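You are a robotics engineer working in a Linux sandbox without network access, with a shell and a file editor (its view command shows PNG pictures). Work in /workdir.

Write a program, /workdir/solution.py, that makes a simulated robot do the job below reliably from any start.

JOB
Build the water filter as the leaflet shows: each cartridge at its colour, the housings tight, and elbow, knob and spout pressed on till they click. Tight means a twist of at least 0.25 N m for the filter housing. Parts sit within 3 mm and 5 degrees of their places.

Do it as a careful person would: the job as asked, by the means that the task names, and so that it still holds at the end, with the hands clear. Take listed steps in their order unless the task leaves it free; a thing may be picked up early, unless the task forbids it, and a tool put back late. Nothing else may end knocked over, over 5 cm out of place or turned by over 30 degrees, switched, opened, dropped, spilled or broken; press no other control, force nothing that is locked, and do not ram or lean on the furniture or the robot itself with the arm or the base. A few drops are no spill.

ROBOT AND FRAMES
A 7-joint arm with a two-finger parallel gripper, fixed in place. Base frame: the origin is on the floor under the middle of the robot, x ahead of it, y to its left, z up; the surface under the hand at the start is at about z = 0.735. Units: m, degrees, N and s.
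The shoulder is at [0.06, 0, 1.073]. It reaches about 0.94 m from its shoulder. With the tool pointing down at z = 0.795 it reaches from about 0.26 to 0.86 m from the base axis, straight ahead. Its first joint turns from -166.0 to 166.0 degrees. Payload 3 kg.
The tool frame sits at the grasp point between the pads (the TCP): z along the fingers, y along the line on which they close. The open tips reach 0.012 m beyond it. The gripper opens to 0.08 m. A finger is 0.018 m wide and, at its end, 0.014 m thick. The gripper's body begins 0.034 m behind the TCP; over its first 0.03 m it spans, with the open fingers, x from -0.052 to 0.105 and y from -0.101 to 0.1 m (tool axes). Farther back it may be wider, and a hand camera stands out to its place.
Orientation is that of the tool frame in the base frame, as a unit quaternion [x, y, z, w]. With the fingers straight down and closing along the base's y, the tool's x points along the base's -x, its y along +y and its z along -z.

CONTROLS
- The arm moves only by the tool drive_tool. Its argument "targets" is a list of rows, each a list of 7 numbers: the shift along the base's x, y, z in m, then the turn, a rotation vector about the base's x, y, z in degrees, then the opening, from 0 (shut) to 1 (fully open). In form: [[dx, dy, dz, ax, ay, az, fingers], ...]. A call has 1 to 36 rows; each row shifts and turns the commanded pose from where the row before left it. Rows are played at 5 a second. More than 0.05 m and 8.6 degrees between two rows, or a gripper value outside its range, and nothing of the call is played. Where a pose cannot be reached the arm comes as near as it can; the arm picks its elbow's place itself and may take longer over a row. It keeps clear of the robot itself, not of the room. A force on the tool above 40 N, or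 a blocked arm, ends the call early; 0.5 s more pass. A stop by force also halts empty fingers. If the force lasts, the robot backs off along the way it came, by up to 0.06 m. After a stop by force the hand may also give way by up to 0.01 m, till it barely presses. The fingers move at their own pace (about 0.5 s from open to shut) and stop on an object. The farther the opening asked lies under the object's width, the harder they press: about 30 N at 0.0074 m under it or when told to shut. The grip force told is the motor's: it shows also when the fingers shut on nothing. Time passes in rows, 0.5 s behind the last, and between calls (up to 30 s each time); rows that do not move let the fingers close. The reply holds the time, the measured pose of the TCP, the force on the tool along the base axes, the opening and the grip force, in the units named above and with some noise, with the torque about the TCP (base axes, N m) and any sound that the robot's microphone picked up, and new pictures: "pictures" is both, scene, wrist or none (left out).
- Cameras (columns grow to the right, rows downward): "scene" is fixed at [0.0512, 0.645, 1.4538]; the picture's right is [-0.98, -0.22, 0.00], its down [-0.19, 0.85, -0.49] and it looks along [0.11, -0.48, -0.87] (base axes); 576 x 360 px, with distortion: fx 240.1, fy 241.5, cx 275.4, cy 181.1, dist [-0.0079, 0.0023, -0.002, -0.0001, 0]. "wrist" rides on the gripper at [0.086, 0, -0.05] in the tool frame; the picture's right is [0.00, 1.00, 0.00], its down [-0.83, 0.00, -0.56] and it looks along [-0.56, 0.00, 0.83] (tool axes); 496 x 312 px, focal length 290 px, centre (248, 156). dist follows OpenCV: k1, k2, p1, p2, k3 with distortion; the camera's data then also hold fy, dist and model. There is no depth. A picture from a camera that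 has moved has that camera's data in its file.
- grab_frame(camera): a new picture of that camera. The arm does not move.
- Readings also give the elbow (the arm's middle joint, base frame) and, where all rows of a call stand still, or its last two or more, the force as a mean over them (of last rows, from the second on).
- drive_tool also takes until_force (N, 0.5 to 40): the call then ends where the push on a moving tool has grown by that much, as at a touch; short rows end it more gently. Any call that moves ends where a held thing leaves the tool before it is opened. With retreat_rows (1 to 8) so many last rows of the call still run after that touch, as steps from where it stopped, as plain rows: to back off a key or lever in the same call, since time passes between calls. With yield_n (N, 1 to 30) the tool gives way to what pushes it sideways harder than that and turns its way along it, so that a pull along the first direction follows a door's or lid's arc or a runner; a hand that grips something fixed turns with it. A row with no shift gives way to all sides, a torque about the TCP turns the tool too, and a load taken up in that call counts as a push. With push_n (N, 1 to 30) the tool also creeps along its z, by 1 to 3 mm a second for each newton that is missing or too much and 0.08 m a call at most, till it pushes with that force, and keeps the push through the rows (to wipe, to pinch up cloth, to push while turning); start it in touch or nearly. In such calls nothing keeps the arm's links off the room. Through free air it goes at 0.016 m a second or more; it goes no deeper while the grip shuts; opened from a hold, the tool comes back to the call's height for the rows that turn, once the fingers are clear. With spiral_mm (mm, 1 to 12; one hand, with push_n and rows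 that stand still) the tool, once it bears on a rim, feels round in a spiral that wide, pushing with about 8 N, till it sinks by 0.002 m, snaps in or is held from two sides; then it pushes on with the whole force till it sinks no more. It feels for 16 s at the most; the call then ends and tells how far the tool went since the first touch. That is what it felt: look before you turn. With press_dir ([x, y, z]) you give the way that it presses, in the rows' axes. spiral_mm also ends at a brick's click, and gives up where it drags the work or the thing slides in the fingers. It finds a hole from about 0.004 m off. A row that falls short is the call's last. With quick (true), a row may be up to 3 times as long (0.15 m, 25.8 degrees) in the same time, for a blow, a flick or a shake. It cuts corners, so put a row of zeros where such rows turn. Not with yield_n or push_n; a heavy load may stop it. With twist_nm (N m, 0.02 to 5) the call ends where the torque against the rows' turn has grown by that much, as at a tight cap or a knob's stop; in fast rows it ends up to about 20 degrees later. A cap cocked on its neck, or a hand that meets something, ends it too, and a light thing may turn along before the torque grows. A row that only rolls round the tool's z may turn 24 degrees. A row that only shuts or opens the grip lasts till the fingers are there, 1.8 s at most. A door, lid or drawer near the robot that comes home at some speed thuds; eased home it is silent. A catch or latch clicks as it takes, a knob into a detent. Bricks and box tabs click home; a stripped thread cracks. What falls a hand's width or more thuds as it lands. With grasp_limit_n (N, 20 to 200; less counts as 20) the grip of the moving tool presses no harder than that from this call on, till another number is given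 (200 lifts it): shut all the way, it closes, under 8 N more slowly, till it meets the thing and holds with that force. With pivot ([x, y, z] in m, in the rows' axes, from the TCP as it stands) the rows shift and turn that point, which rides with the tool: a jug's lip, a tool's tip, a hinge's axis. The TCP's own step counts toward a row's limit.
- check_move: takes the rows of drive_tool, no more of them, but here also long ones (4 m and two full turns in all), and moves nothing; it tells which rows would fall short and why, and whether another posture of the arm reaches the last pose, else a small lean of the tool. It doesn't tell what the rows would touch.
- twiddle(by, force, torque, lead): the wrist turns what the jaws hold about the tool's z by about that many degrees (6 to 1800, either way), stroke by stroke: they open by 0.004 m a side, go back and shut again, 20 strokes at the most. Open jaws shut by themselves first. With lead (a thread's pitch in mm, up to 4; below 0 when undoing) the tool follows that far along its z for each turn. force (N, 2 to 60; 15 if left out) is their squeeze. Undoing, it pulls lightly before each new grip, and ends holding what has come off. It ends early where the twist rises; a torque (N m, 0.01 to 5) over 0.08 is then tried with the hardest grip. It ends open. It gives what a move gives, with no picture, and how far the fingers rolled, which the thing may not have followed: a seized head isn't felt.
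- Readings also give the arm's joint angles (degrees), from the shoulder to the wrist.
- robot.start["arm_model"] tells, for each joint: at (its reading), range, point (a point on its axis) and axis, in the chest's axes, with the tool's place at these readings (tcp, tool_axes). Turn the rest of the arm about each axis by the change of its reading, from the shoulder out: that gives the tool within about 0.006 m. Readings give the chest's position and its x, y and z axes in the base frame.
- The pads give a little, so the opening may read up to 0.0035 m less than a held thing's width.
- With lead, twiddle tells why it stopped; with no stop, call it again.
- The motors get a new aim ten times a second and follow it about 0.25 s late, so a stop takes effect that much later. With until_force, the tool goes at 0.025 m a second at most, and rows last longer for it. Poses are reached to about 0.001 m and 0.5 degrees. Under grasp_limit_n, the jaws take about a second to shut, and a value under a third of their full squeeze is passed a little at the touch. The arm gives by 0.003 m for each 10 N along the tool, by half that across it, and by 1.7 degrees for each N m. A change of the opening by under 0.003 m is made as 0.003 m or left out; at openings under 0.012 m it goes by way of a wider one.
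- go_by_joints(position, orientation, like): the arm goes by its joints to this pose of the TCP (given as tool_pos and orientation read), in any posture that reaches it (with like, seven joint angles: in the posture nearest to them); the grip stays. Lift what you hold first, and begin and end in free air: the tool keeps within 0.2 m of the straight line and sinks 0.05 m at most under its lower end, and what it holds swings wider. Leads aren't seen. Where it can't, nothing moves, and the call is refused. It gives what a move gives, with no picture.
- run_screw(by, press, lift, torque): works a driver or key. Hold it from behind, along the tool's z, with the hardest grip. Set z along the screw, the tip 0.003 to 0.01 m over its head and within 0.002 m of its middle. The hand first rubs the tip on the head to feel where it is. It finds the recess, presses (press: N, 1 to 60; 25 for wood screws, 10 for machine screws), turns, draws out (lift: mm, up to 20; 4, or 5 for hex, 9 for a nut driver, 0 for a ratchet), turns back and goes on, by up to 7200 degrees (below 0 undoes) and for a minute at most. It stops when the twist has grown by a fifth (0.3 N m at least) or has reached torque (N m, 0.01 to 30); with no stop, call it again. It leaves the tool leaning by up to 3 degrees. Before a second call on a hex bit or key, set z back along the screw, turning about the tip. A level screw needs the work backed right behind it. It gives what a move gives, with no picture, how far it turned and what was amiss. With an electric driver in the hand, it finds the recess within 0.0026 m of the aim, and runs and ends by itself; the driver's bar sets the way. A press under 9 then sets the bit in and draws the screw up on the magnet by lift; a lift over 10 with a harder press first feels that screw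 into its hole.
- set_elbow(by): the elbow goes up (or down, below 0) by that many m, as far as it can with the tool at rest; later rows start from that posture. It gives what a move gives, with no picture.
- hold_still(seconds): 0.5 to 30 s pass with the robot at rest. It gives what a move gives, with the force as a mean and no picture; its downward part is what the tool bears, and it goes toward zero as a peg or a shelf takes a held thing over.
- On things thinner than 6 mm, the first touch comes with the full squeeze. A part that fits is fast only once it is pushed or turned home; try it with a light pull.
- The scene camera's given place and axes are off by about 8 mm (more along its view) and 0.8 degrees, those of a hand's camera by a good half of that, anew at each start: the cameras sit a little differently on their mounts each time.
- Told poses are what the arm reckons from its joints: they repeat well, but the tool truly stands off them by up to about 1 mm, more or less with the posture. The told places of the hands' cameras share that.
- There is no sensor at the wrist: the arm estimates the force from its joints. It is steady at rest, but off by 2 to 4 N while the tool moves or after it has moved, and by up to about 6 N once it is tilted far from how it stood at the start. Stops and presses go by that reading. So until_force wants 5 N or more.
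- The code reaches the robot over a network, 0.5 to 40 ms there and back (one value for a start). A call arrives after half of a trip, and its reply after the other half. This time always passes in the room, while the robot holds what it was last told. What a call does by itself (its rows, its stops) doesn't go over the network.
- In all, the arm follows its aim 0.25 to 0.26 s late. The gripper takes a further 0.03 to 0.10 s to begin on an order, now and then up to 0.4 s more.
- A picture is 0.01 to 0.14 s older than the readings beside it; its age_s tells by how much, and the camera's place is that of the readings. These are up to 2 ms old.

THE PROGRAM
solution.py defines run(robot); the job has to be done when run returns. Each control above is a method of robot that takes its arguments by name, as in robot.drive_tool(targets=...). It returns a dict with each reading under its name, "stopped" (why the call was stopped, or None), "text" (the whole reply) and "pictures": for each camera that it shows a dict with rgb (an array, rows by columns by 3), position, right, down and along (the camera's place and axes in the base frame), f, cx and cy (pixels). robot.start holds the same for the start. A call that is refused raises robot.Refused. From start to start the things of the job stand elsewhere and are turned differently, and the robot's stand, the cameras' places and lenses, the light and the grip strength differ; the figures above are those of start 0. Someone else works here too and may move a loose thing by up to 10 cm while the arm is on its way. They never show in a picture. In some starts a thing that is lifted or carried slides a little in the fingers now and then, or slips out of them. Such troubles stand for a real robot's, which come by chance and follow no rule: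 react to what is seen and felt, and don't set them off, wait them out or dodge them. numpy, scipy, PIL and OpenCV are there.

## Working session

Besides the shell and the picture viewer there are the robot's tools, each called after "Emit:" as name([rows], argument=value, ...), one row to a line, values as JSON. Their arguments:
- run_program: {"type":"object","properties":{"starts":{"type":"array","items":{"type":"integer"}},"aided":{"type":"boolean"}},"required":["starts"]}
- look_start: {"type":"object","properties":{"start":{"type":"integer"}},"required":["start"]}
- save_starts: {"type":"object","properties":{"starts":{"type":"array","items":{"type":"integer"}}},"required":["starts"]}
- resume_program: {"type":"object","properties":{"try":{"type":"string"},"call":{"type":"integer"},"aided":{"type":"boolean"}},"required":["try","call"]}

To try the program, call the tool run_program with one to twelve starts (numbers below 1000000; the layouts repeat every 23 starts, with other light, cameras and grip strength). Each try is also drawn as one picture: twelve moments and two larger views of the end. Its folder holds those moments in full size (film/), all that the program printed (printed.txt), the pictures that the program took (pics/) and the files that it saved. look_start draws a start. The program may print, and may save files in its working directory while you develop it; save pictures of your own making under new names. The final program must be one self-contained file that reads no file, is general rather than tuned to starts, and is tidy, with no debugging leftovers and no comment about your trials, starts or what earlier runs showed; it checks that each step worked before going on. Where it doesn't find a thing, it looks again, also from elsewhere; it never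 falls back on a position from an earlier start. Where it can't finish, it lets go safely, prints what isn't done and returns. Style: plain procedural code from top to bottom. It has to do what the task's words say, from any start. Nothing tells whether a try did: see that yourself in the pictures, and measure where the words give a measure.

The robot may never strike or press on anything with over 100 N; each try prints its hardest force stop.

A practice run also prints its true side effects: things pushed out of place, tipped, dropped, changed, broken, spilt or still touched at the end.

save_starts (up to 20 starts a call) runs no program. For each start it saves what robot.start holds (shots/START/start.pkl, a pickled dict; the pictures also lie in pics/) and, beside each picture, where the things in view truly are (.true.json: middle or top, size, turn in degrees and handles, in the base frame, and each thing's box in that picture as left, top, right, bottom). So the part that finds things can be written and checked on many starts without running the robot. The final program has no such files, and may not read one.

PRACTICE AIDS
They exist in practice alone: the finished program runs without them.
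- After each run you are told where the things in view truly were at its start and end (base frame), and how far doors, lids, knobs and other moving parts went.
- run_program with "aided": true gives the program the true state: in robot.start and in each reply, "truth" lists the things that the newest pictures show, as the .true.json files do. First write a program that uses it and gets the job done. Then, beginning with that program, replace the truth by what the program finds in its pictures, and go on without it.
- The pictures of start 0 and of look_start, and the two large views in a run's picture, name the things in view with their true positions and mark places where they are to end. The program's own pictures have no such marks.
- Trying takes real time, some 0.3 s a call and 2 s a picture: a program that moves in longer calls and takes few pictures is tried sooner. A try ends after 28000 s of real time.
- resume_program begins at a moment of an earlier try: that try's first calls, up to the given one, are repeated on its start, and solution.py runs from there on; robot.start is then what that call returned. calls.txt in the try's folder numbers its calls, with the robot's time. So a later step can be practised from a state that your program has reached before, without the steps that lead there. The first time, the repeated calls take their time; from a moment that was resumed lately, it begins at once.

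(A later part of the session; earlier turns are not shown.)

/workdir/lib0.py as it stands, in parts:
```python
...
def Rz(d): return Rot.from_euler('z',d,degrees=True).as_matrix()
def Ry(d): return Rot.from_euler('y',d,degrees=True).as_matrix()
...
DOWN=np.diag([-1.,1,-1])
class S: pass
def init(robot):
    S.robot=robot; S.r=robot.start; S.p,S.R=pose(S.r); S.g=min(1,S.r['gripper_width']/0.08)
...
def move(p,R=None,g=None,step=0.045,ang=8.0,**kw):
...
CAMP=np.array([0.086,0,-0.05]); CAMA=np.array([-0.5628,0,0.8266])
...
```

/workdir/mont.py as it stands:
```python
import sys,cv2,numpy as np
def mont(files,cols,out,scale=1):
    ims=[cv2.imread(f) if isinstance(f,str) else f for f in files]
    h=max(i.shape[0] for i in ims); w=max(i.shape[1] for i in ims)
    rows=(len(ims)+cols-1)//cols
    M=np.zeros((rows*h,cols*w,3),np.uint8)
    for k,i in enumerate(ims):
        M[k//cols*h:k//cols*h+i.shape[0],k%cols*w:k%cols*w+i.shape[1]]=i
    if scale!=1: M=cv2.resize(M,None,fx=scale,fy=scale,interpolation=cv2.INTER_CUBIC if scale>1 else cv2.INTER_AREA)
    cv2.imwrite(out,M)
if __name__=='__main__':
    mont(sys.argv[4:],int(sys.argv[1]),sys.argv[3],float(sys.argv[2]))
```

```bash
cd /workdir; ls runs/004_start3 runs/004_start3/pics; head -40 runs/004_start3/printed.txt; P=runs/004_start3/pics; python3 mont.py 2 2 v/a.png $(ls $P/*wrist.png | sed -n 1,6p)
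```

```text
runs/004_start3:
calls.txt
film
film.png
pics
printed.txt
solution.py

runs/004_start3/pics:
000_scene.json
000_scene.png
000_wrist.json
000_wrist.png
003_wrist.json
003_wrist.png
006_wrist.json
006_wrist.png
008_wrist.json
008_wrist.png
010_wrist.json
010_wrist.png
012_wrist.json
012_wrist.png
015_wrist.json
015_wrist.png
017_wrist.json
017_wrist.png
019_wrist.json
019_wrist.png
022_wrist.json
022_wrist.png
024_wrist.json
024_wrist.png
026_wrist.json
026_wrist.png
031_wrist.json
031_wrist.png
033_wrist.json
033_wrist.png
038_wrist.json
038_wrist.png
040_wrist.json
040_wrist.png
t: 3.0
tool_pos: [0.6837, -0.1162, 1.1051]
orientation: [0.0, 0.984, 0.003, 0.177]
contact_force: [-1.7, -0.7, -1.1]
torque: [0.0, -0.24, -0.04]
gripper_width: 0.08
gripper_force: 0.0
joint angles: [0.8, 4.2, -12.3, 114.6, 7.6, 41.6, -16.2]
elbow: [0.164, -0.0162, 1.382]
joints allow a turn about the tool's z of: [130.0, -190.0]
chest position: [0.0, 0.0001, 1.0729]
chest axes: [[1.0, 0.0, 0.0], [0.0, 1.0, 0.0], [0.0, 0.0, 1.0]]
dict_keys(['stopped', 'text', 'taken', 'truth', 'pictures']) taken
t: 5.4
tool_pos: [0.8307, -0.0211, 1.0531]
orientation: [-0.001, 0.984, 0.001, 0.179]
contact_force: [-0.6, 0.7, 0.6]
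torque: [-0.1, -0.03, -0.2]
gripper_width: 0.08
gripper_force: 0.1
joint angles: [5.2, 31.1, -8.6, 84.0, 7.1, 44.7, -5.6]
elbow: [0.2932, 0.0089, 1.3018]
joints allow a turn about the tool's z of: [140.0, -220.0]
chest position: [0.0, 0.0001, 1.0729]
chest axes: [[1.0, 0.0, 0.0001], [0.0, 1.0, 0.0001], [-0.0001, -0.0001, 1.0]]
t: 7.0
tool_pos: [0.8315, -0.2099, 1.0529]
orientation: [-0.001, 0.984, 0.002, 0.179]
contact_force: [0.1, 0.5, 0.7]
torque: [-0.04, -0.1, 0.02]
gripper_width: 0.08
gripper_force: 0.0
joint angles: [-11.1, 37.8, -7.3, 72.5, 13.4, 50.7, -23.0]
elbow: [0.3121, -0.06, 1.2721]
joints allow a turn about the tool's z of: [150.0, -200.0]
chest position: [0.0001, 0.0002, 1.0729]
chest axes: [[1.0, -0.0001, 0.0], [0.0001, 1.0, -0.0001], [0.0, 0.0001, 1.0]]
t: 8.7
tool_pos: [0.794, -0.2105, 0.977]
orientation: [-0.001, 0.996, 0.002, 0.093]
```

View /workdir/v/a.png

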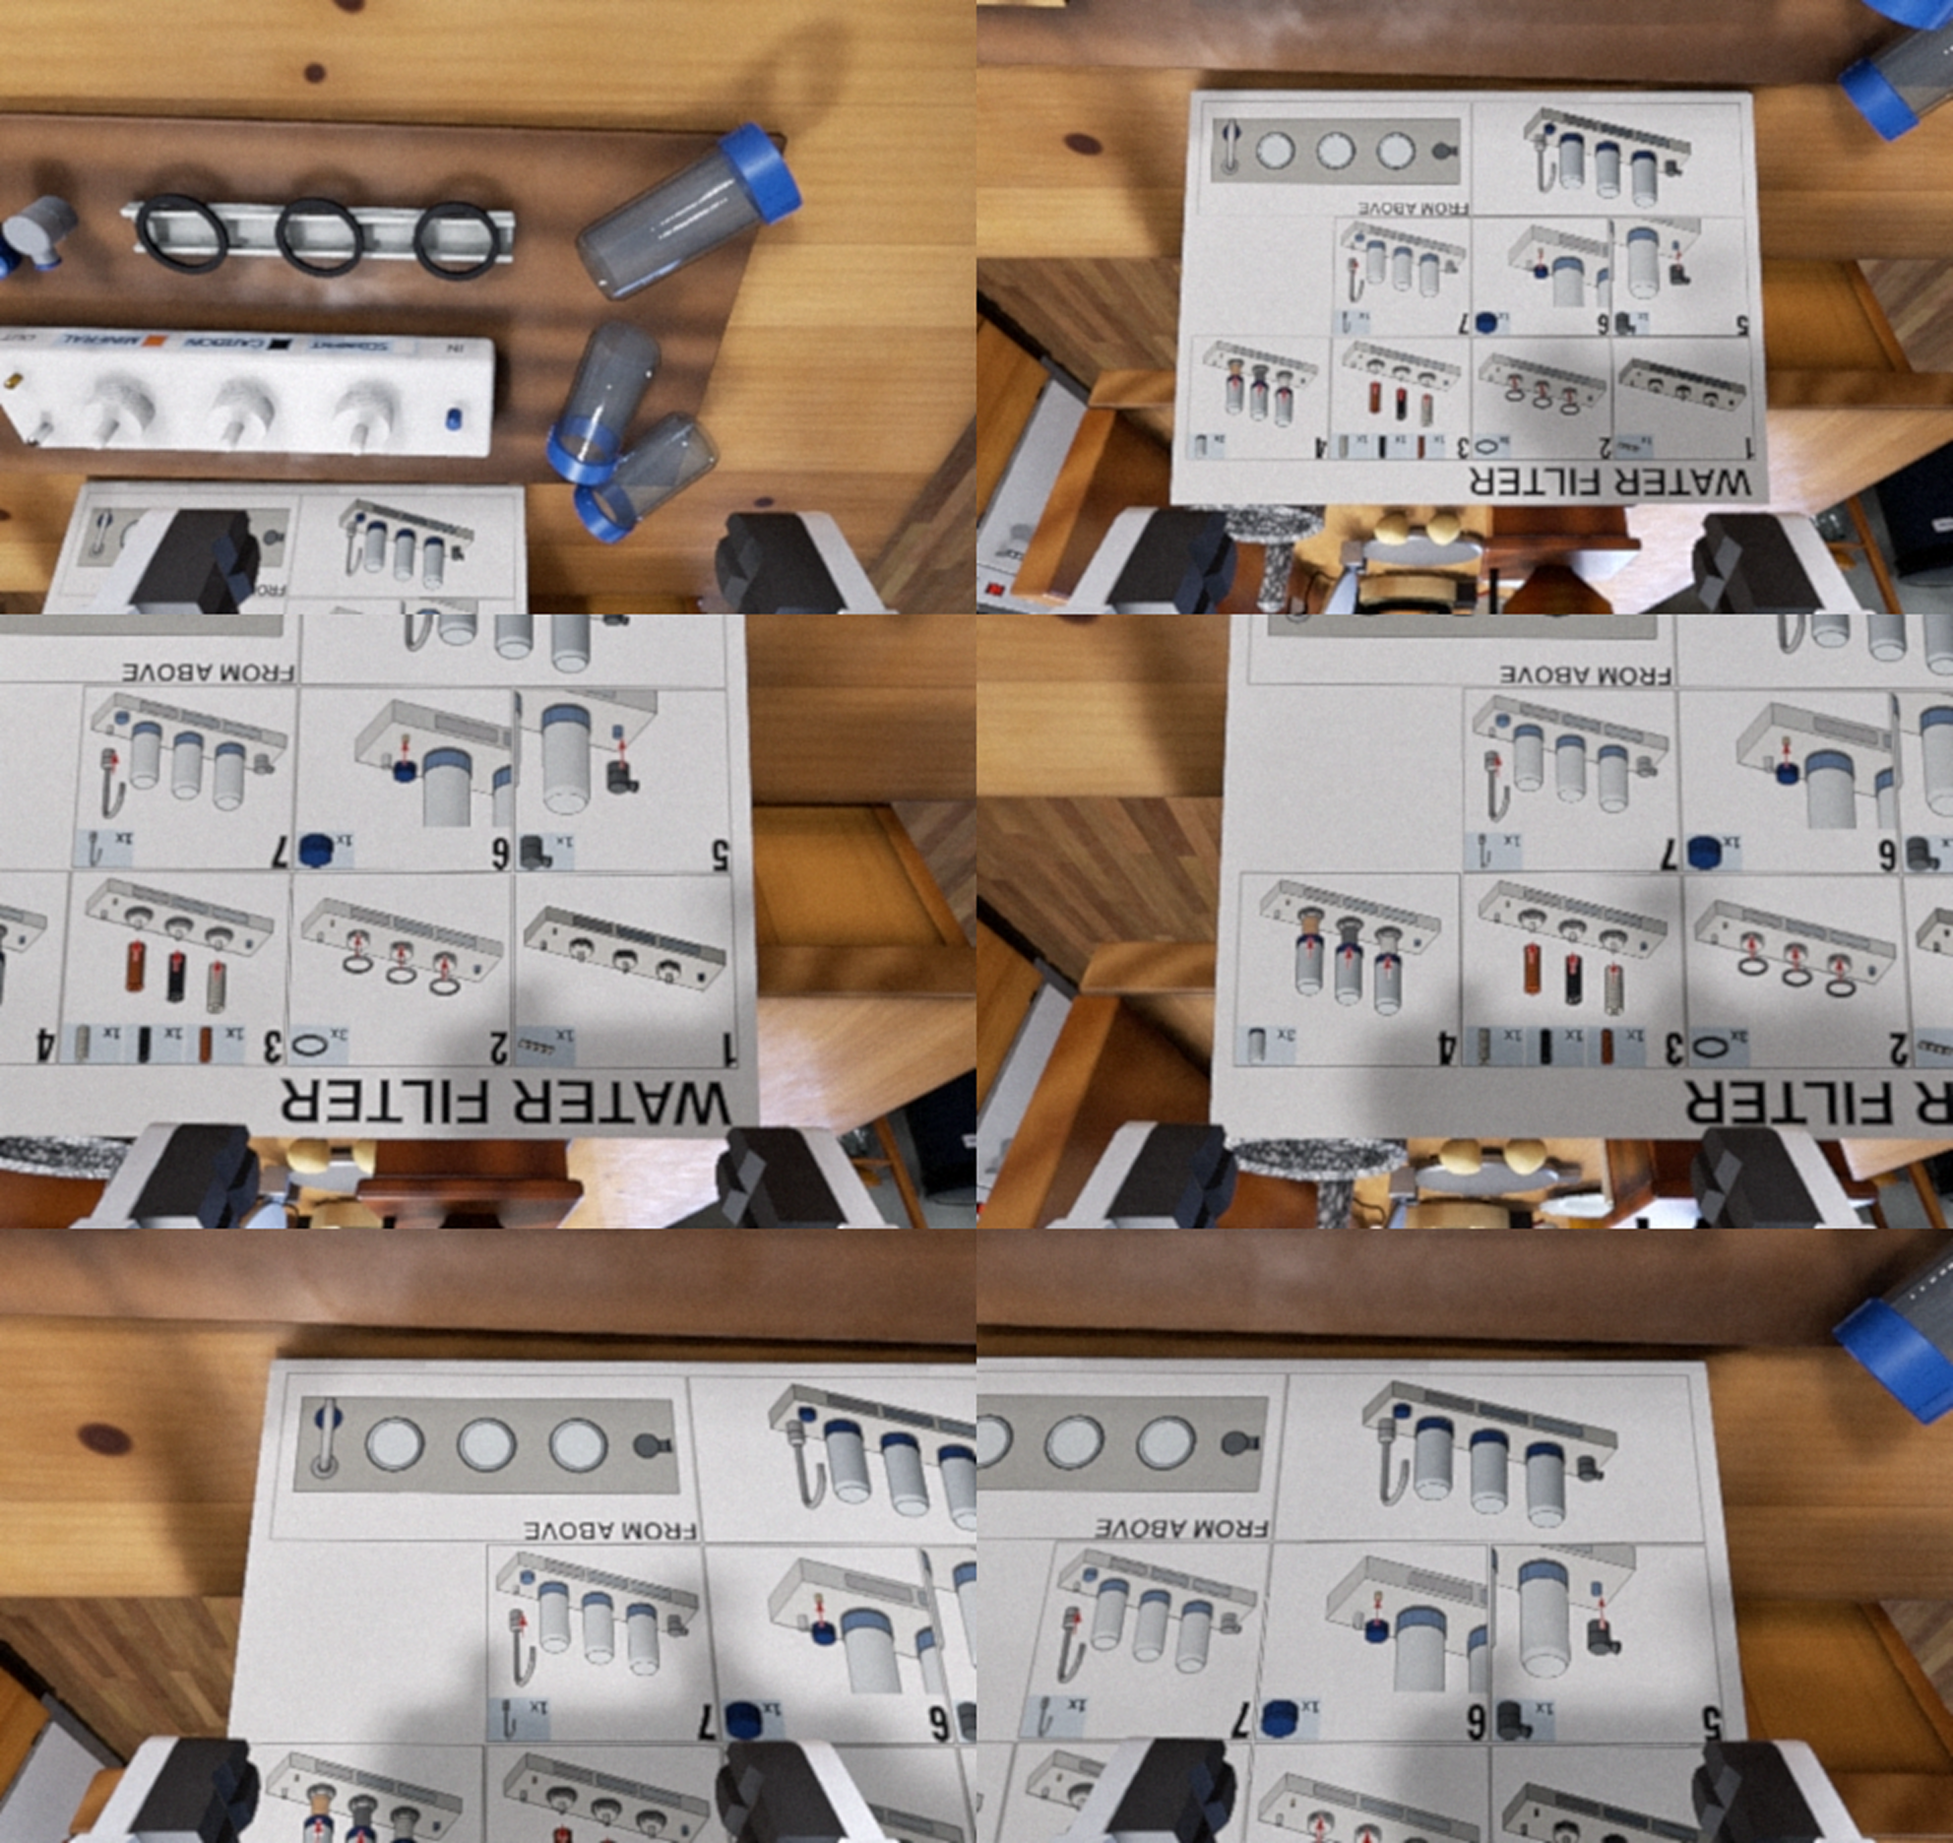

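```bash
cd /workdir; P=runs/004_start3/pics; python3 - <<'E'
from mont import mont
import cv2
P='runs/004_start3/pics/'
mont([cv2.rotate(cv2.imread(P+f'{i:03d}_wrist.png'),cv2.ROTATE_180) for i in (15,17,19,22,24,26)],2,'v/a.png',1.7)
mont([cv2.rotate(cv2.imread(P+f'{i:03d}_wrist.png'),cv2.ROTATE_180) for i in (31,33,38,40)],2,'v/b.png',1.7)
E
```

```text
(no output)
```

View /workdir/v/a.png

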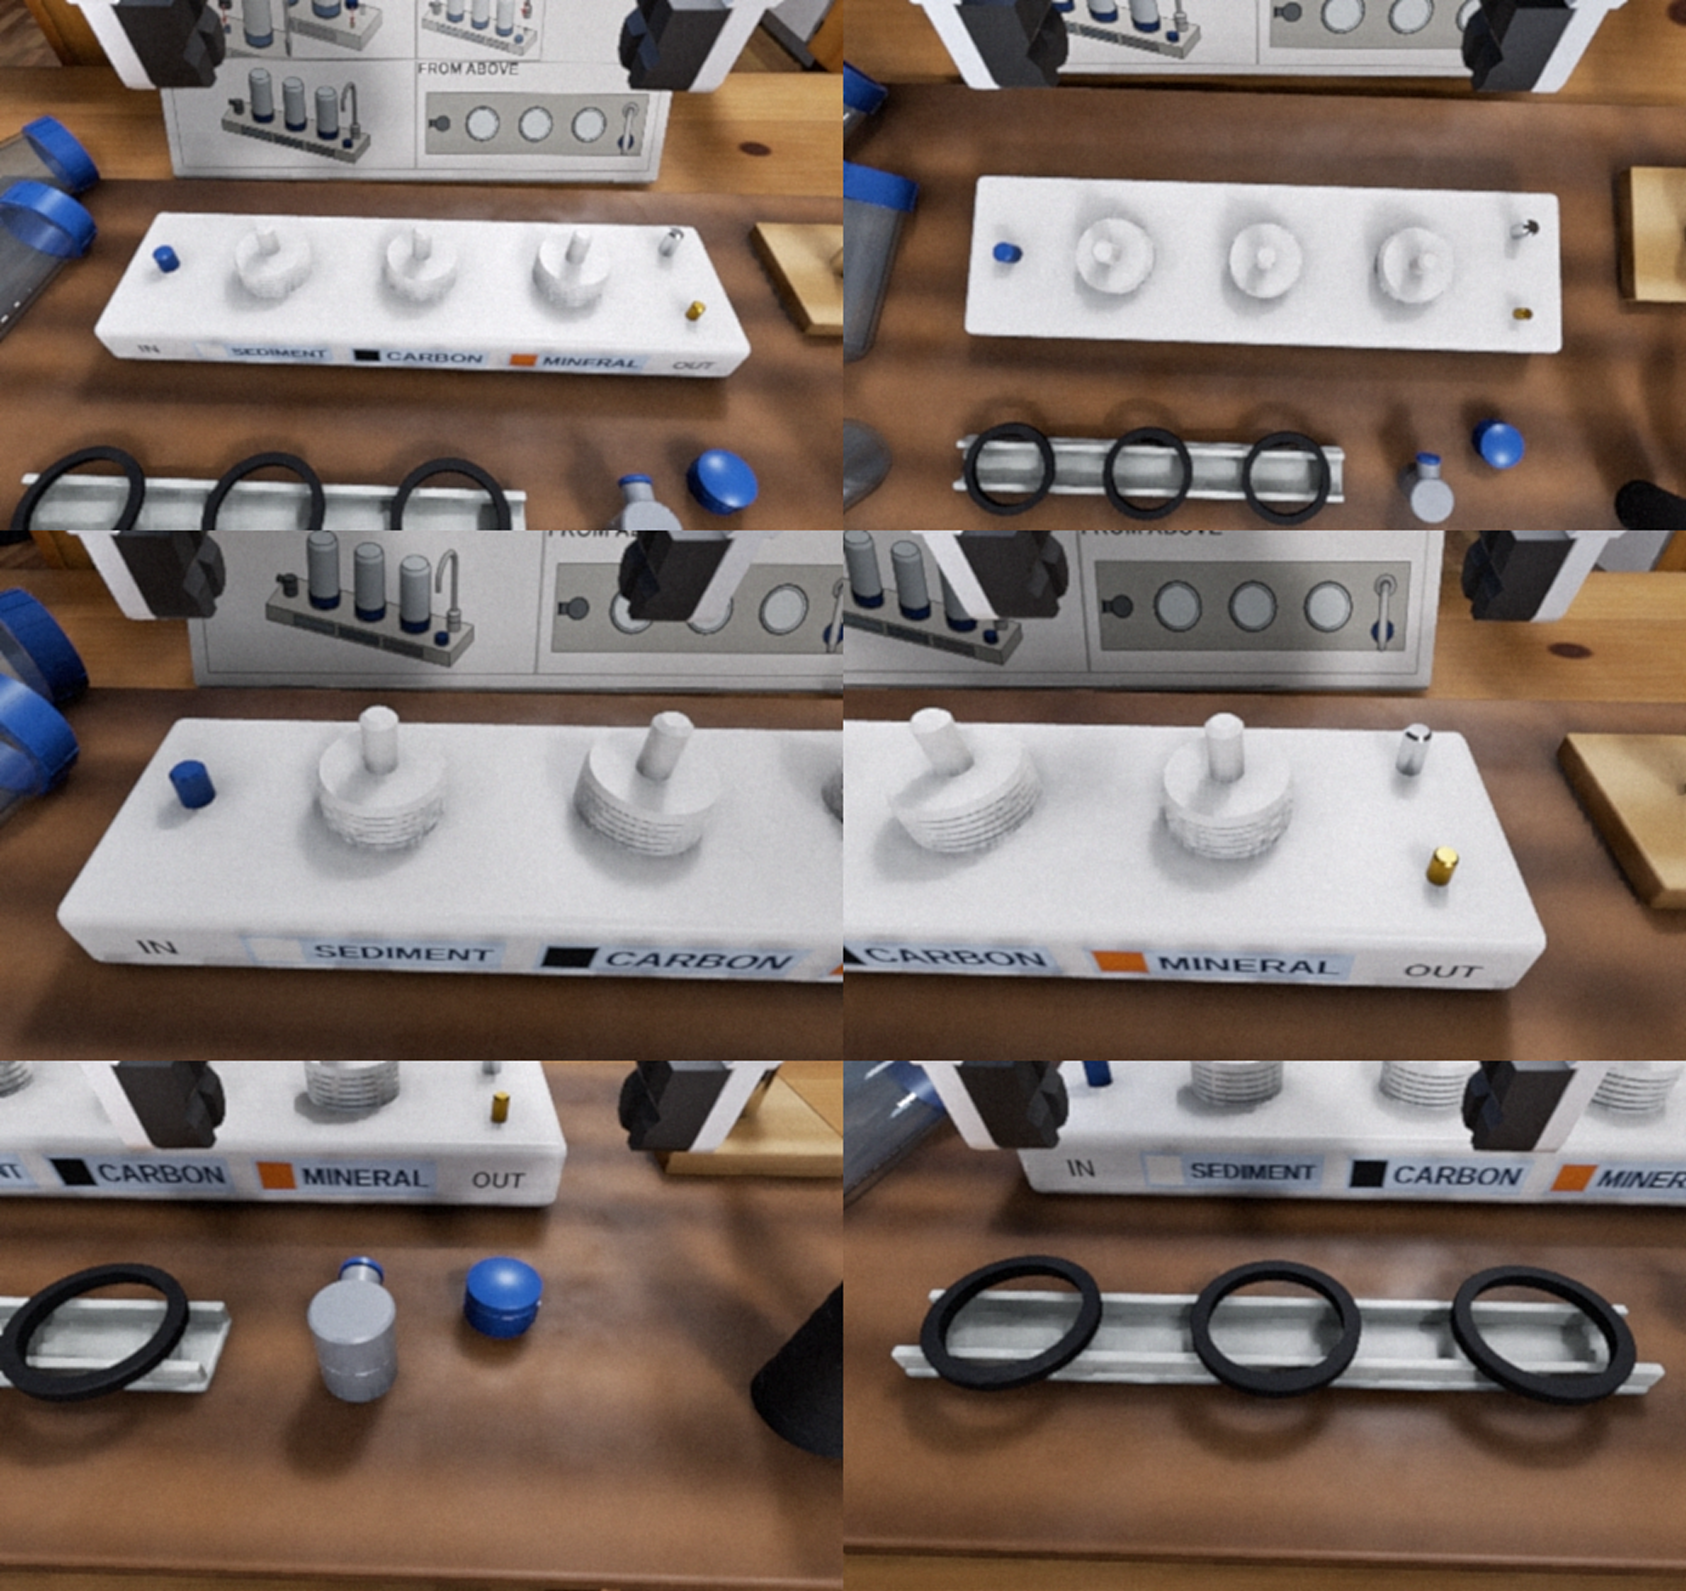

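View /workdir/v/b.png

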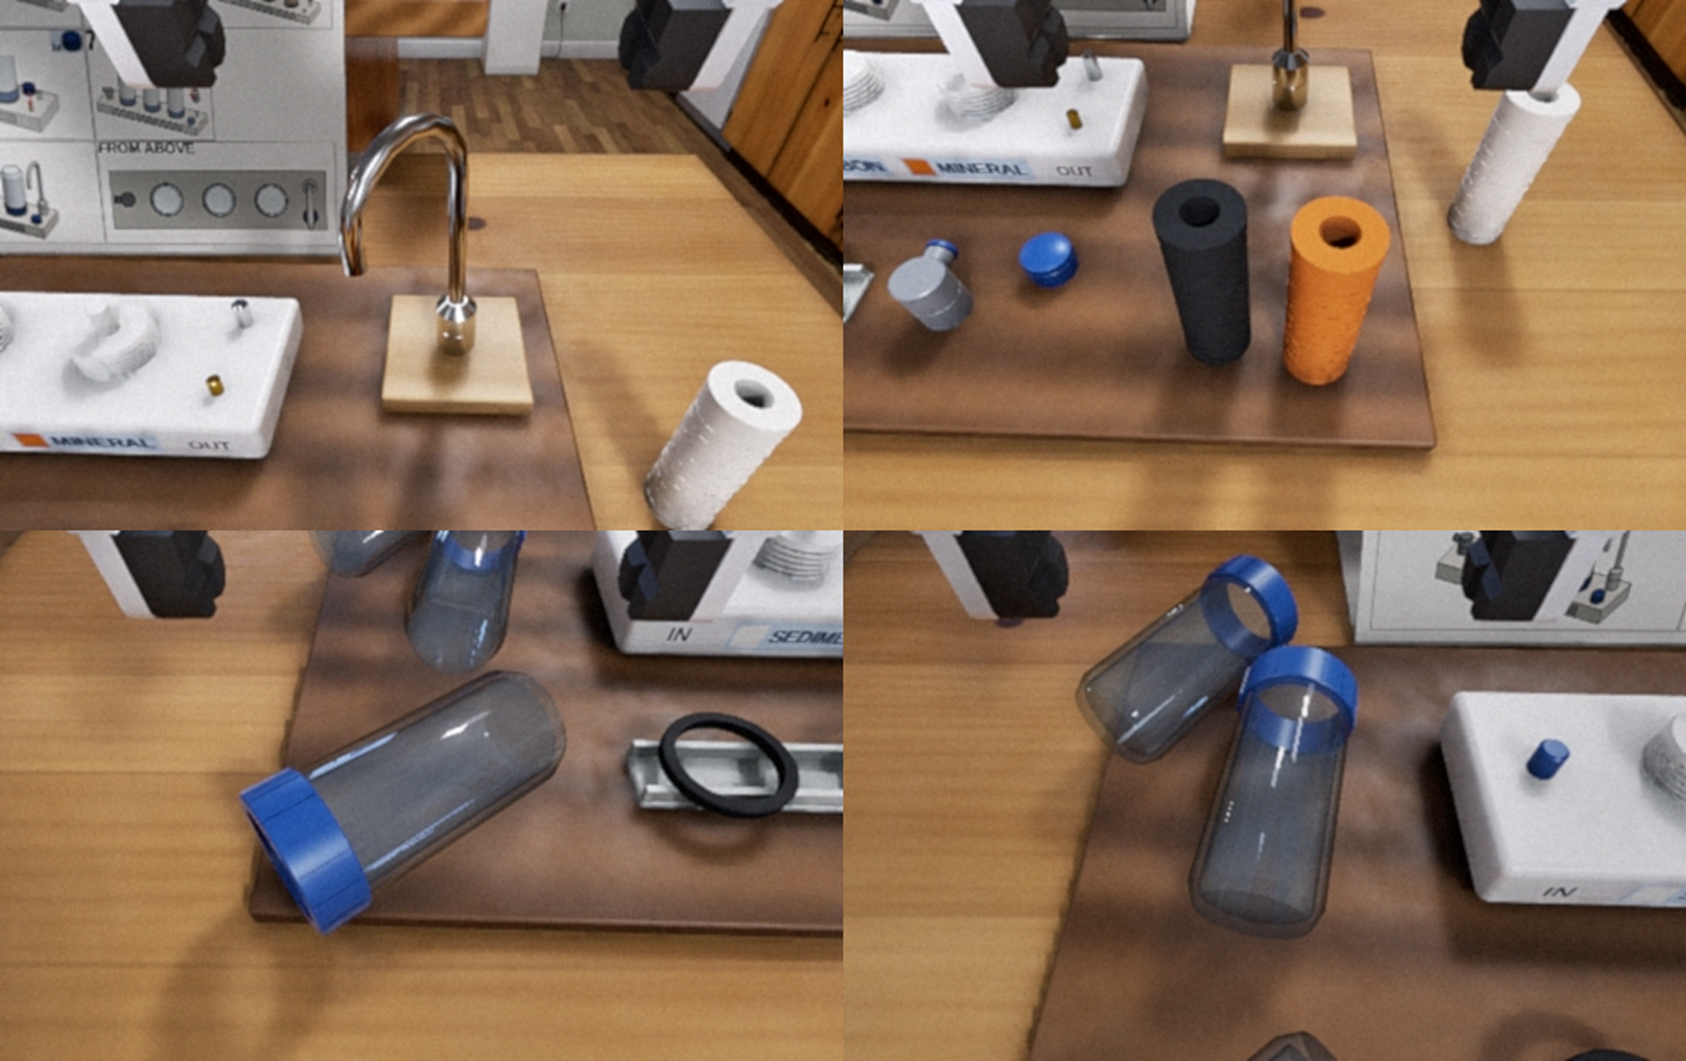

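```bash
cd /workdir; cat > showtruth.py <<'E'
import json,pickle,sys,numpy as np
def truth(s):
    T={}
    L=[]
    for c in ('scene','wrist'):
        for t in json.load(open(f'shots/{s}/pics/000_{c}.true.json'))['things']:
            if not any(u['name']==t['name'] and u['centre']==t['centre'] for u in L): L.append(t)
    return L
if __name__=='__main__':
  for s in map(int,sys.argv[1:]):
    th=truth(s)
    d=pickle.load(open(f'shots/{s}/start.pkl','rb'))
    print('START',s,d['tool_pos'],d['pictures']['scene']['position'], d['pictures']['scene']['f'],d['pictures']['wrist']['f'])
    print('  '+' | '.join(f"{t['name'].replace('filter ','').replace(' cartridge','')} {t['centre'][0]:.3f},{t['centre'][1]:.3f},{t['centre'][2]:.3f} y{t['yaw']:.0f} t{t['tilt']}" for t in sorted(th,key=lambda t:t['name']) if t['name']!='housing seal'))
E
python3 showtruth.py 20 21 22 23 24 25 26 34
python3 - <<'E'
from showtruth import *
names=set()
for s in range(40):
    for t in truth(s): names.add((t['name'],tuple(t['size']),tuple(k for k in t if k not in('name','centre','size','yaw','tilt','foot_top_z','box'))))
for n in sorted(names): print(n)
E
python3 mont.py 3 1 v/a.png $(for i in 18 19 20 21 22 34 ; do echo shots/$i/pics/000_scene.png; done)
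```

```text
START 20 [0.4555, 0.0593, 1.0991] [0.4028 0.6447 1.4543] 265.2 290.4
  carbon 0.719,0.053,0.796 y66 t0 | base 0.685,0.373,0.783 y-46 t0 | housing 0.464,0.624,0.773 y162 t90 | housing 0.501,0.543,0.774 y-29 t91 | housing 0.347,0.481,0.774 y107 t91 | inlet elbow 0.676,0.235,0.760 y5 t90 | mineral 0.804,0.073,0.796 y-88 t0 | seal rest 0.539,0.329,0.753 y-46 t0 | sediment 0.944,0.057,0.784 y106 t0 | spout 0.873,0.185,0.845 y-86 t3 | tap knob 0.708,0.155,0.756 y-11 t0
START 21 [0.3883, 0.2911, 0.9987] [0.2207 0.6459 1.4533] 281.6 290.4
  carbon 0.693,0.102,0.796 y-24 t0 | base 0.651,0.424,0.783 y-45 t0 | housing 0.348,0.680,0.762 y32 t91 | housing 0.416,0.582,0.774 y41 t91 | housing 0.289,0.515,0.773 y-135 t92 | inlet elbow 0.630,0.255,0.763 y-135 t0 | mineral 0.720,0.025,0.784 y-138 t0 | seal rest 0.506,0.378,0.753 y-45 t0 | sediment 0.856,0.075,0.784 y-84 t0 | spout 0.841,0.237,0.845 y-85 t3 | tap knob 0.665,0.212,0.756 y-45 t0 | walnut pastry board 0.622,0.396,0.741 y-45 t0
START 22 [0.4676, 0.1299, 1.0193] [0.2258 0.6468 1.2954] 228.4 290.4
  carbon 0.628,0.123,0.784 y-73 t0 | base 0.617,0.447,0.783 y-56 t0 | housing 0.414,0.696,0.774 y13 t91 | housing 0.429,0.600,0.774 y53 t91 | housing 0.280,0.527,0.773 y-135 t92 | inlet elbow 0.594,0.290,0.763 y-135 t0 | mineral 0.793,0.063,0.784 y18 t0 | seal rest 0.470,0.414,0.753 y-45 t0 | sediment 0.859,0.082,0.752 y-142 t90 | spout 0.806,0.272,0.845 y-85 t3 | tap knob 0.644,0.226,0.756 y-53 t0 | walnut pastry board 0.587,0.431,0.741 y-45 t0
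START 23 [0.3837, 0.1712, 1.0434] [0.2241 0.4971 1.2937] 217.8 290.4
  carbon 0.741,0.231,0.796 y53 t0 | base 0.651,0.495,0.783 y-45 t0 | housing 0.479,0.777,0.774 y58 t91 | housing 0.421,0.616,0.808 y-45 t0 | housing 0.343,0.657,0.774 y-146 t91 | inlet elbow 0.630,0.326,0.763 y-135 t0 | mineral 0.697,0.049,0.751 y136 t90 | seal rest 0.506,0.449,0.753 y-45 t0 | sediment 0.898,0.206,0.784 y-104 t0 | spout 0.841,0.308,0.845 y-85 t3 | tap knob 0.694,0.300,0.756 y148 t0
START 24 [0.2308, 0.3096, 1.0406] [0.3997 0.6452 1.3039] 206.8 290.4
  carbon 0.714,0.206,0.796 y-151 t0 | base 0.650,0.488,0.783 y-46 t0 | housing 0.506,0.749,0.774 y-124 t91 | housing 0.477,0.650,0.774 y25 t91 | housing 0.319,0.612,0.808 y-46 t0 | inlet elbow 0.641,0.322,0.760 y135 t90 | mineral 0.744,0.155,0.796 y4 t0 | seal rest 0.505,0.444,0.753 y-46 t0 | sediment 0.880,0.150,0.784 y24 t0 | spout 0.839,0.299,0.845 y-86 t3 | tap knob 0.691,0.287,0.756 y172 t0
START 25 [0.4207, 0.1618, 1.0615] [0.396  0.4889 1.4295] 259.7 290.4
  carbon 0.730,0.205,0.796 y-114 t0 | base 0.651,0.495,0.783 y-45 t0 | housing 0.366,0.785,0.768 y135 t85 | housing 0.421,0.616,0.808 y-45 t0 | housing 0.321,0.566,0.774 y-28 t91 | inlet elbow 0.630,0.326,0.763 y-135 t0 | mineral 0.680,0.109,0.784 y-41 t0 | seal rest 0.506,0.449,0.753 y-45 t0 | sediment 0.843,0.134,0.784 y-116 t0 | spout 0.841,0.308,0.845 y-85 t3 | tap knob 0.665,0.283,0.756 y-45 t0
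START 26 [0.3822, 0.116, 1.0532] [ 0.2254 -0.4948  1.4556] 307.9 290.4
  carbon 0.544,-0.366,0.796 y71 t0 | base 0.701,-0.117,0.783 y-91 t0 | housing 0.782,0.199,0.774 y145 t91 | housing 0.698,0.153,0.774 y169 t91 | housing 0.548,0.180,0.774 y-53 t91 | inlet elbow 0.564,-0.219,0.763 y179 t0 | mineral 0.535,-0.417,0.796 y94 t0 | seal rest 0.568,-0.044,0.753 y-91 t0 | sediment 0.634,-0.526,0.784 y36 t0 | spout 0.698,-0.384,0.845 y-131 t3 | tap knob 0.587,-0.269,0.756 y5 t0
START 34 [0.1831, 0.3802, 1.1022] [0.3988 0.6458 1.4539] 256.3 290.4
  carbon 0.716,0.170,0.796 y-58 t0 | base 0.702,0.484,0.783 y-50 t0 | housing 0.423,0.774,0.768 y135 t85 | housing 0.456,0.580,0.808 y-45 t0 | housing 0.368,0.629,0.774 y135 t92 | inlet elbow 0.685,0.320,0.760 y141 t90 | mineral 0.762,0.034,0.784 y-75 t0 | sediment 0.930,0.150,0.784 y44 t0 | spout 0.876,0.272,0.845 y-85 t3 | tap knob 0.700,0.247,0.756 y-45 t0
('carbon cartridge', (0.033, 0.033, 0.098), ())
('filter base', (0.37, 0.1, 0.072), ())
('filter housing', (0.055, 0.055, 0.122), ())
('housing seal', (0.055, 0.055, 0.006), ())
('inlet elbow', (0.037, 0.026, 0.032), ())
('mineral cartridge', (0.033, 0.033, 0.098), ())
('seal rest', (0.25, 0.032, 0.012), ())
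('sediment cartridge', (0.033, 0.033, 0.098), ())
('spout', (0.025, 0.087, 0.171), ())
('tap knob', (0.027, 0.027, 0.019), ())
('walnut pastry board', (0.72, 0.33, 0.012), ())
```

View /workdir/v/a.png

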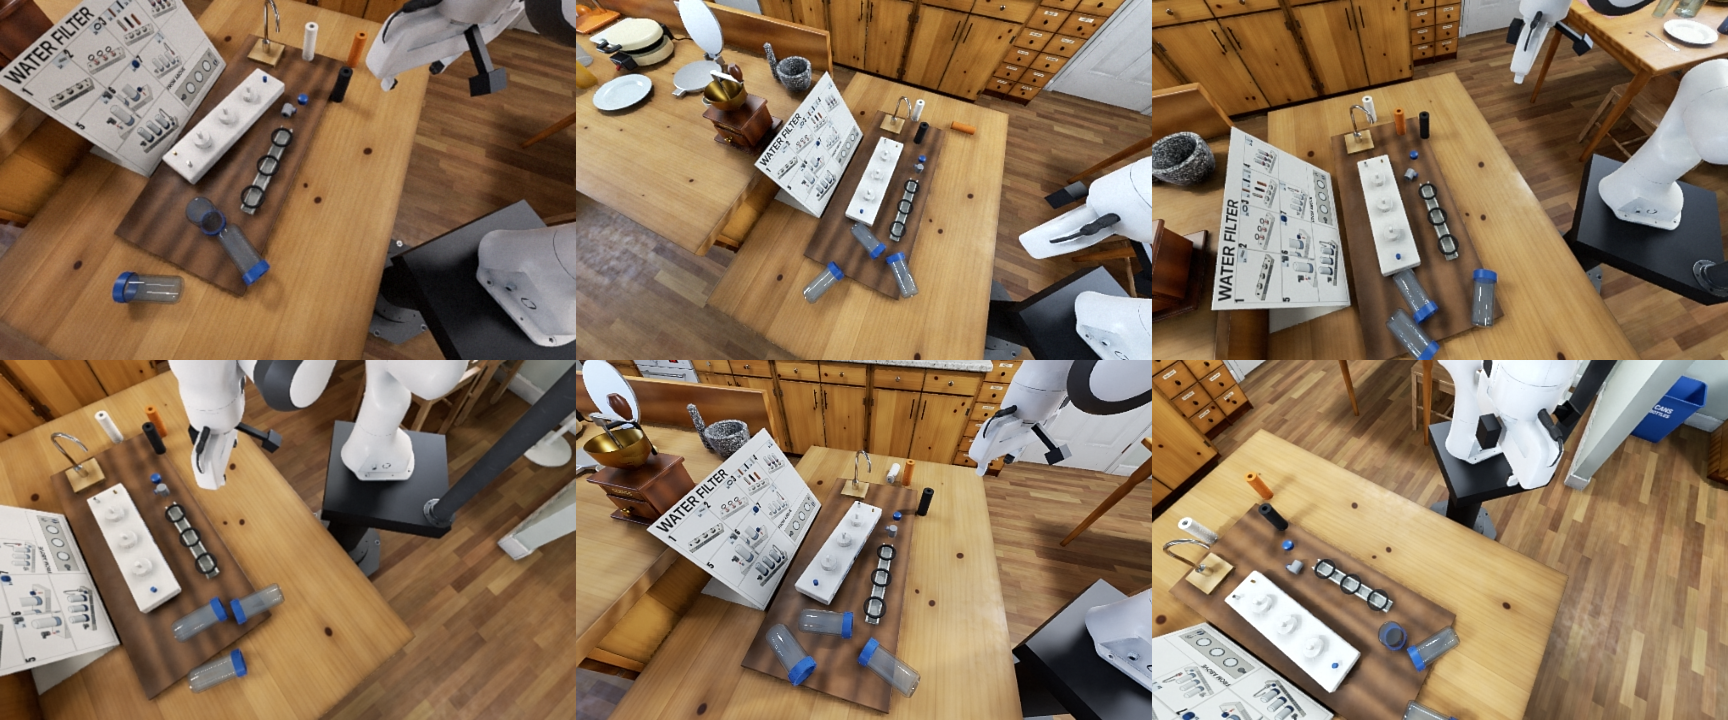

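```bash
cd /workdir
sed -i 's/    print(S.r\[.text.\])//' lib0.py
cat lib0.py > solution.py; cat >> solution.py <<'E'
import pickle
LOG=[]
def snap(target,dist,yaw,pitch,roll=0,g=None):
    R=Rz(yaw)@Ry(pitch-55.75)@DOWN
    a=R@CAMA
    R=Rot.from_rotvec(a*np.radians(roll)).as_matrix()@R
    c=np.array(target)-dist*a
    move(c-R@CAMP,R,g)
    r=S.robot.drive_tool(targets=[[0,0,0,0,0,0,S.g]]*2,pictures='wrist')
    LOG.append({k:v for k,v in r.items()})
    print(len(LOG)-1,np.round(np.array(r['tool_pos'])-S.p,4),r['joint angles'],r['pictures']['wrist']['age_s'])
def run(robot):
    init(robot)
    move([0.55,-0.1,1.05],DOWN)
    c=[0.70,-0.117,0.79]
    for yaw,pitch,roll,d in [(0,85,0,.3),(0,60,0,.3),(45,60,0,.3),(90,60,0,.3),(90,85,0,.3),(-45,60,0,.3),(-90,60,0,.3),(-90,85,0,.3),(0,40,0,.28),(0,60,30,.28),(0,60,-30,.28)]:
        snap(c,d,yaw,pitch,roll)
    for y in (0.0,-0.117,-0.24):
        snap([0.70,y,0.79],0.16,0,88)
        snap([0.70,y,0.79],0.16,0,55)
    snap([0.70,-0.117,0.78],0.17,0,55,0,0.5)
    snap([0.70,-0.117,0.78],0.17,0,55,0,0.25)
    snap([0.70,-0.117,0.78],0.17,0,55,0,0.0)
    snap([0.70,-0.03,0.80],0.19,0,25,0,1.0)
    snap([0.70,-0.23,0.80],0.19,0,25)
    move([0.55,-0.1,1.0],DOWN)
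    snap([0.568,-0.044,0.76],0.15,0,88)
    snap([0.575,-0.24,0.77],0.15,0,88)
    snap([0.575,-0.24,0.77],0.15,-70,55)
    snap([0.575,-0.24,0.77],0.14,-70,35)
    move([0.55,-0.2,1.05],DOWN)
    snap([0.54,-0.39,0.84],0.17,0,88)
    snap([0.69,-0.37,0.86],0.25,0,60)
    snap([0.69,-0.37,0.86],0.25,50,40)
    snap([0.69,-0.37,0.86],0.25,0,30)
    snap([0.69,-0.37,0.86],0.25,-40,40)
    move([0.55,-0.2,1.1],DOWN)
    move([0.55,0.1,1.05],DOWN)
    snap([0.548,0.18,0.77],0.18,37,88)
    snap([0.548,0.18,0.77],0.18,37,55)
    snap([0.52,0.22,0.77],0.18,-53,45)
    pickle.dump(LOG,open('log.pkl','wb'))
E
```

```text
(no output)
```

Emit:
run_program(starts=[3], aided=true)

```text
start 3: the program ran to its end; ended at 111 s after 73 calls; force stops 0; side effects: none; picture: runs/005_start3/film.png
truly, at the start (base frame, m): filter base middle [0.701, -0.117, 0.783], turned -91.0 degrees; housing seal middle [0.57, 0.044, 0.762], turned -91.0 degrees; sediment cartridge middle [0.634, -0.526, 0.784], turned 36.0 degrees; housing seal middle [0.568, -0.044, 0.762], turned -91.0 degrees; carbon cartridge middle [0.544, -0.366, 0.796], turned 71.0 degrees; housing seal middle [0.566, -0.132, 0.762], turned -91.0 degrees; mineral cartridge middle [0.535, -0.417, 0.796], turned 94.0 degrees; filter housing middle [0.782, 0.199, 0.774], turned 145.0 degrees; filter housing middle [0.698, 0.153, 0.774], turned 169.0 degrees; filter housing middle [0.548, 0.18, 0.774], turned -53.0 degrees; spout middle [0.698, -0.384, 0.845], turned -131.0 degrees; tap knob middle [0.587, -0.269, 0.756], turned 5.0 degrees; inlet elbow middle [0.564, -0.219, 0.763], turned 179.0 degrees; seal rest middle [0.568, -0.044, 0.753], turned -91.0 degrees; walnut pastry board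 middle [0.661, -0.116, 0.741], turned -91.0 degrees
truly, at the end (base frame, m): filter base middle [0.701, -0.117, 0.783], turned -91.0 degrees; housing seal middle [0.57, 0.044, 0.762], turned -91.0 degrees; sediment cartridge middle [0.634, -0.526, 0.784], turned 36.0 degrees; housing seal middle [0.568, -0.044, 0.762], turned -91.0 degrees; carbon cartridge middle [0.544, -0.366, 0.796], turned 71.0 degrees; housing seal middle [0.566, -0.132, 0.762], turned -91.0 degrees; mineral cartridge middle [0.535, -0.417, 0.796], turned 94.0 degrees; filter housing middle [0.782, 0.199, 0.774], turned 145.0 degrees; filter housing middle [0.698, 0.153, 0.774], turned 169.0 degrees; filter housing middle [0.548, 0.18, 0.774], turned -53.0 degrees; spout middle [0.698, -0.384, 0.845], turned -131.0 degrees; tap knob middle [0.587, -0.269, 0.756], turned 5.0 degrees; inlet elbow middle [0.564, -0.219, 0.763], turned 179.0 degrees; seal rest middle [0.568, -0.044, 0.753], turned -91.0 degrees; walnut pastry board middle [0.661, -0.116, 0.741], turned -91.0 degrees
 107.5, -1.4, 57.7, -59.3] 0.077
3 [ 0.     -0.0002  0.    ] [-13.0, 23.9, -2.4, 97.6, -3.9, 57.3, -103.3] 0.091
4 [0.0005 0.     0.0008] [4.4, 21.0, -6.6, 102.6, -31.5, 59.7, -74.7] 0.089
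5 [ 0.0001 -0.0003  0.001 ] [7.4, 14.8, -15.7, 110.6, 7.5, 58.6, 33.1] 0.095
6 [-0.0004  0.0003  0.0007] [13.9, 21.8, -21.6, 102.1, 14.0, 58.9, 76.1] 0.076
7 [-0.0004 -0.0002  0.0002] [-5.6, 29.2, -17.8, 89.3, 36.4, 77.8, 54.8] 0.086
8 [-0.0006 -0.0001 -0.    ] [0.4, 3.7, -12.8, 140.2, 11.2, 21.1, -22.2] 0.095
9 [-0.0017  0.0004  0.0003] [-4.1, 16.9, -14.4, 111.0, 22.7, 60.2, -5.3] 0.1
10 [-0.001   0.0002  0.0001] [6.9, 12.7, -13.1, 118.4, -17.5, 49.6, -20.1] 0.103
11 [-0.0015 -0.      0.0003] [3.5, 66.7, -8.4, 41.5, 6.8, 104.1, -2.3] 0.089
12 [-0.0015 -0.0001  0.0002] [9.3, 29.3, -9.9, 109.4, 7.6, 40.9, -4.9] 0.104
13 [-0.0039  0.0008  0.0004] [-10.6, 75.4, 8.8, 25.4, -12.3, 111.1, -7.3] 0.1
14 [-0.0014 -0.0003 -0.0003] [-21.4, 31.2, 11.7, 106.3, -8.6, 42.7, -5.4] 0.087
15 [-0.0088  0.0192  0.0016] [-17.6, 71.0, 4.9, 33.0, -11.5, 102.4, -14.8] 0.084
16 [-0.0087  0.0193  0.0021] [-29.8, 32.0, 10.8, 106.1, -6.0, 36.7, -16.5] 0.102
17 [-0.0089  0.0198  0.0018] [-21.8, 27.3, 12.9, 114.9, -9.0, 32.6, -3.4] 0.103
18 [-0.0089  0.0199  0.0018] [-21.8, 27.3, 12.9, 114.9, -9.0, 32.6, -3.4] 0.086
19 [-0.0089  0.0199  0.0018] [-21.8, 27.3, 12.9, 114.9, -9.0, 32.6, -3.4] 0.093
20 [-0.0088  0.0196  0.0021] [1.3, 19.0, -4.5, 144.9, -8.7, -20.1, 6.3] 0.075
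21 [-0.0091  0.0198  0.0018] [-59.5, 28.6, 28.0, 131.8, -50.5, -10.7, 13.9] 0.072
22 [-0.009   0.0198  0.0008] [-44.1, 47.1, 47.6, 104.1, -33.5, 74.8, 19.9] 0.094
23 [-0.0092  0.0201  0.0016] [-52.6, 48.9, 41.5, 92.6, -37.2, 80.4, 2.2] 0.075
24 [-0.009   0.0198  0.0015] [-58.4, 25.4, 33.6, 127.8, -35.9, 30.9, 73.1] 0.077
25 [-0.0089  0.0196  0.001 ] [-38.9, 21.7, 16.0, 131.8, -73.4, 25.1, 112.5] 0.076
26 [-0.0088  0.0194  0.0014] [-49.4, 40.1, 23.5, 83.0, -27.1, 85.6, -19.3] 0.075
27 [-0.0098  0.0185  0.0008] [-56.7, 27.5, 30.5, 92.2, -14.7, 63.6, -23.0] 0.091
28 [-0.009   0.019   0.0005] [-75.7, 39.9, 44.3, 86.0, -6.4, 62.9, -86.1] 0.094
29 [-0.0086  0.0186  0.0007] [-87.9, 16.9, 52.9, 128.7, 19.5, 17.2, -56.9] 0.074
30 [-0.0092  0.0185  0.0005] [-48.6, 10.4, 20.9, 124.6, -18.3, 26.1, 26.3] 0.088
31 [-0.0089  0.0188  0.0004] [-12.9, 42.5, 44.8, 100.6, -31.8, 79.2, 8.6] 0.102
32 [-0.0084  0.0188  0.0003] [-38.0, 21.6, 55.7, 138.9, -35.3, 27.3, 9.2] 0.074
33 [-0.0087  0.0191 -0.0002] [8.6, 15.7, 25.2, 134.2, -39.5, 37.2, 118.9] 0.083
```

```bash
cd /workdir; python3 - <<'E'
from mont import mont
import cv2,pickle
L=pickle.load(open('runs/005_start3/log.pkl','rb'))
print(L[0].keys()); print(L[0]['truth'][:1] if isinstance(L[0]['truth'],list) else L[0]['truth'])
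g=lambda i: cv2.rotate(L[i]['pictures']['wrist']['rgb'][:,:,::-1].copy(),cv2.ROTATE_180)
mont([g(i) for i in (11,13,15,17,18,19,20,21,22)],3,'v/a.png',1.2)
mont([g(i) for i in (23,24,25,26,28,29,30,31,33)],3,'v/b.png',1.2)
E
```

```text
dict_keys(['stopped', 'text', 't', 'tool_pos', 'orientation', 'contact_force', 'mean force', 'torque', 'gripper_width', 'gripper_force', 'joint angles', 'elbow', "joints allow a turn about the tool's z of", 'chest position', 'chest axes', 'truth', 'pictures'])
[{'name': 'filter base', 'centre': [0.701, -0.117, 0.783], 'size': [0.37, 0.1, 0.072], 'yaw': -91.0, 'tilt': 0, 'foot_top_z': [0.747, 0.819]}]
```

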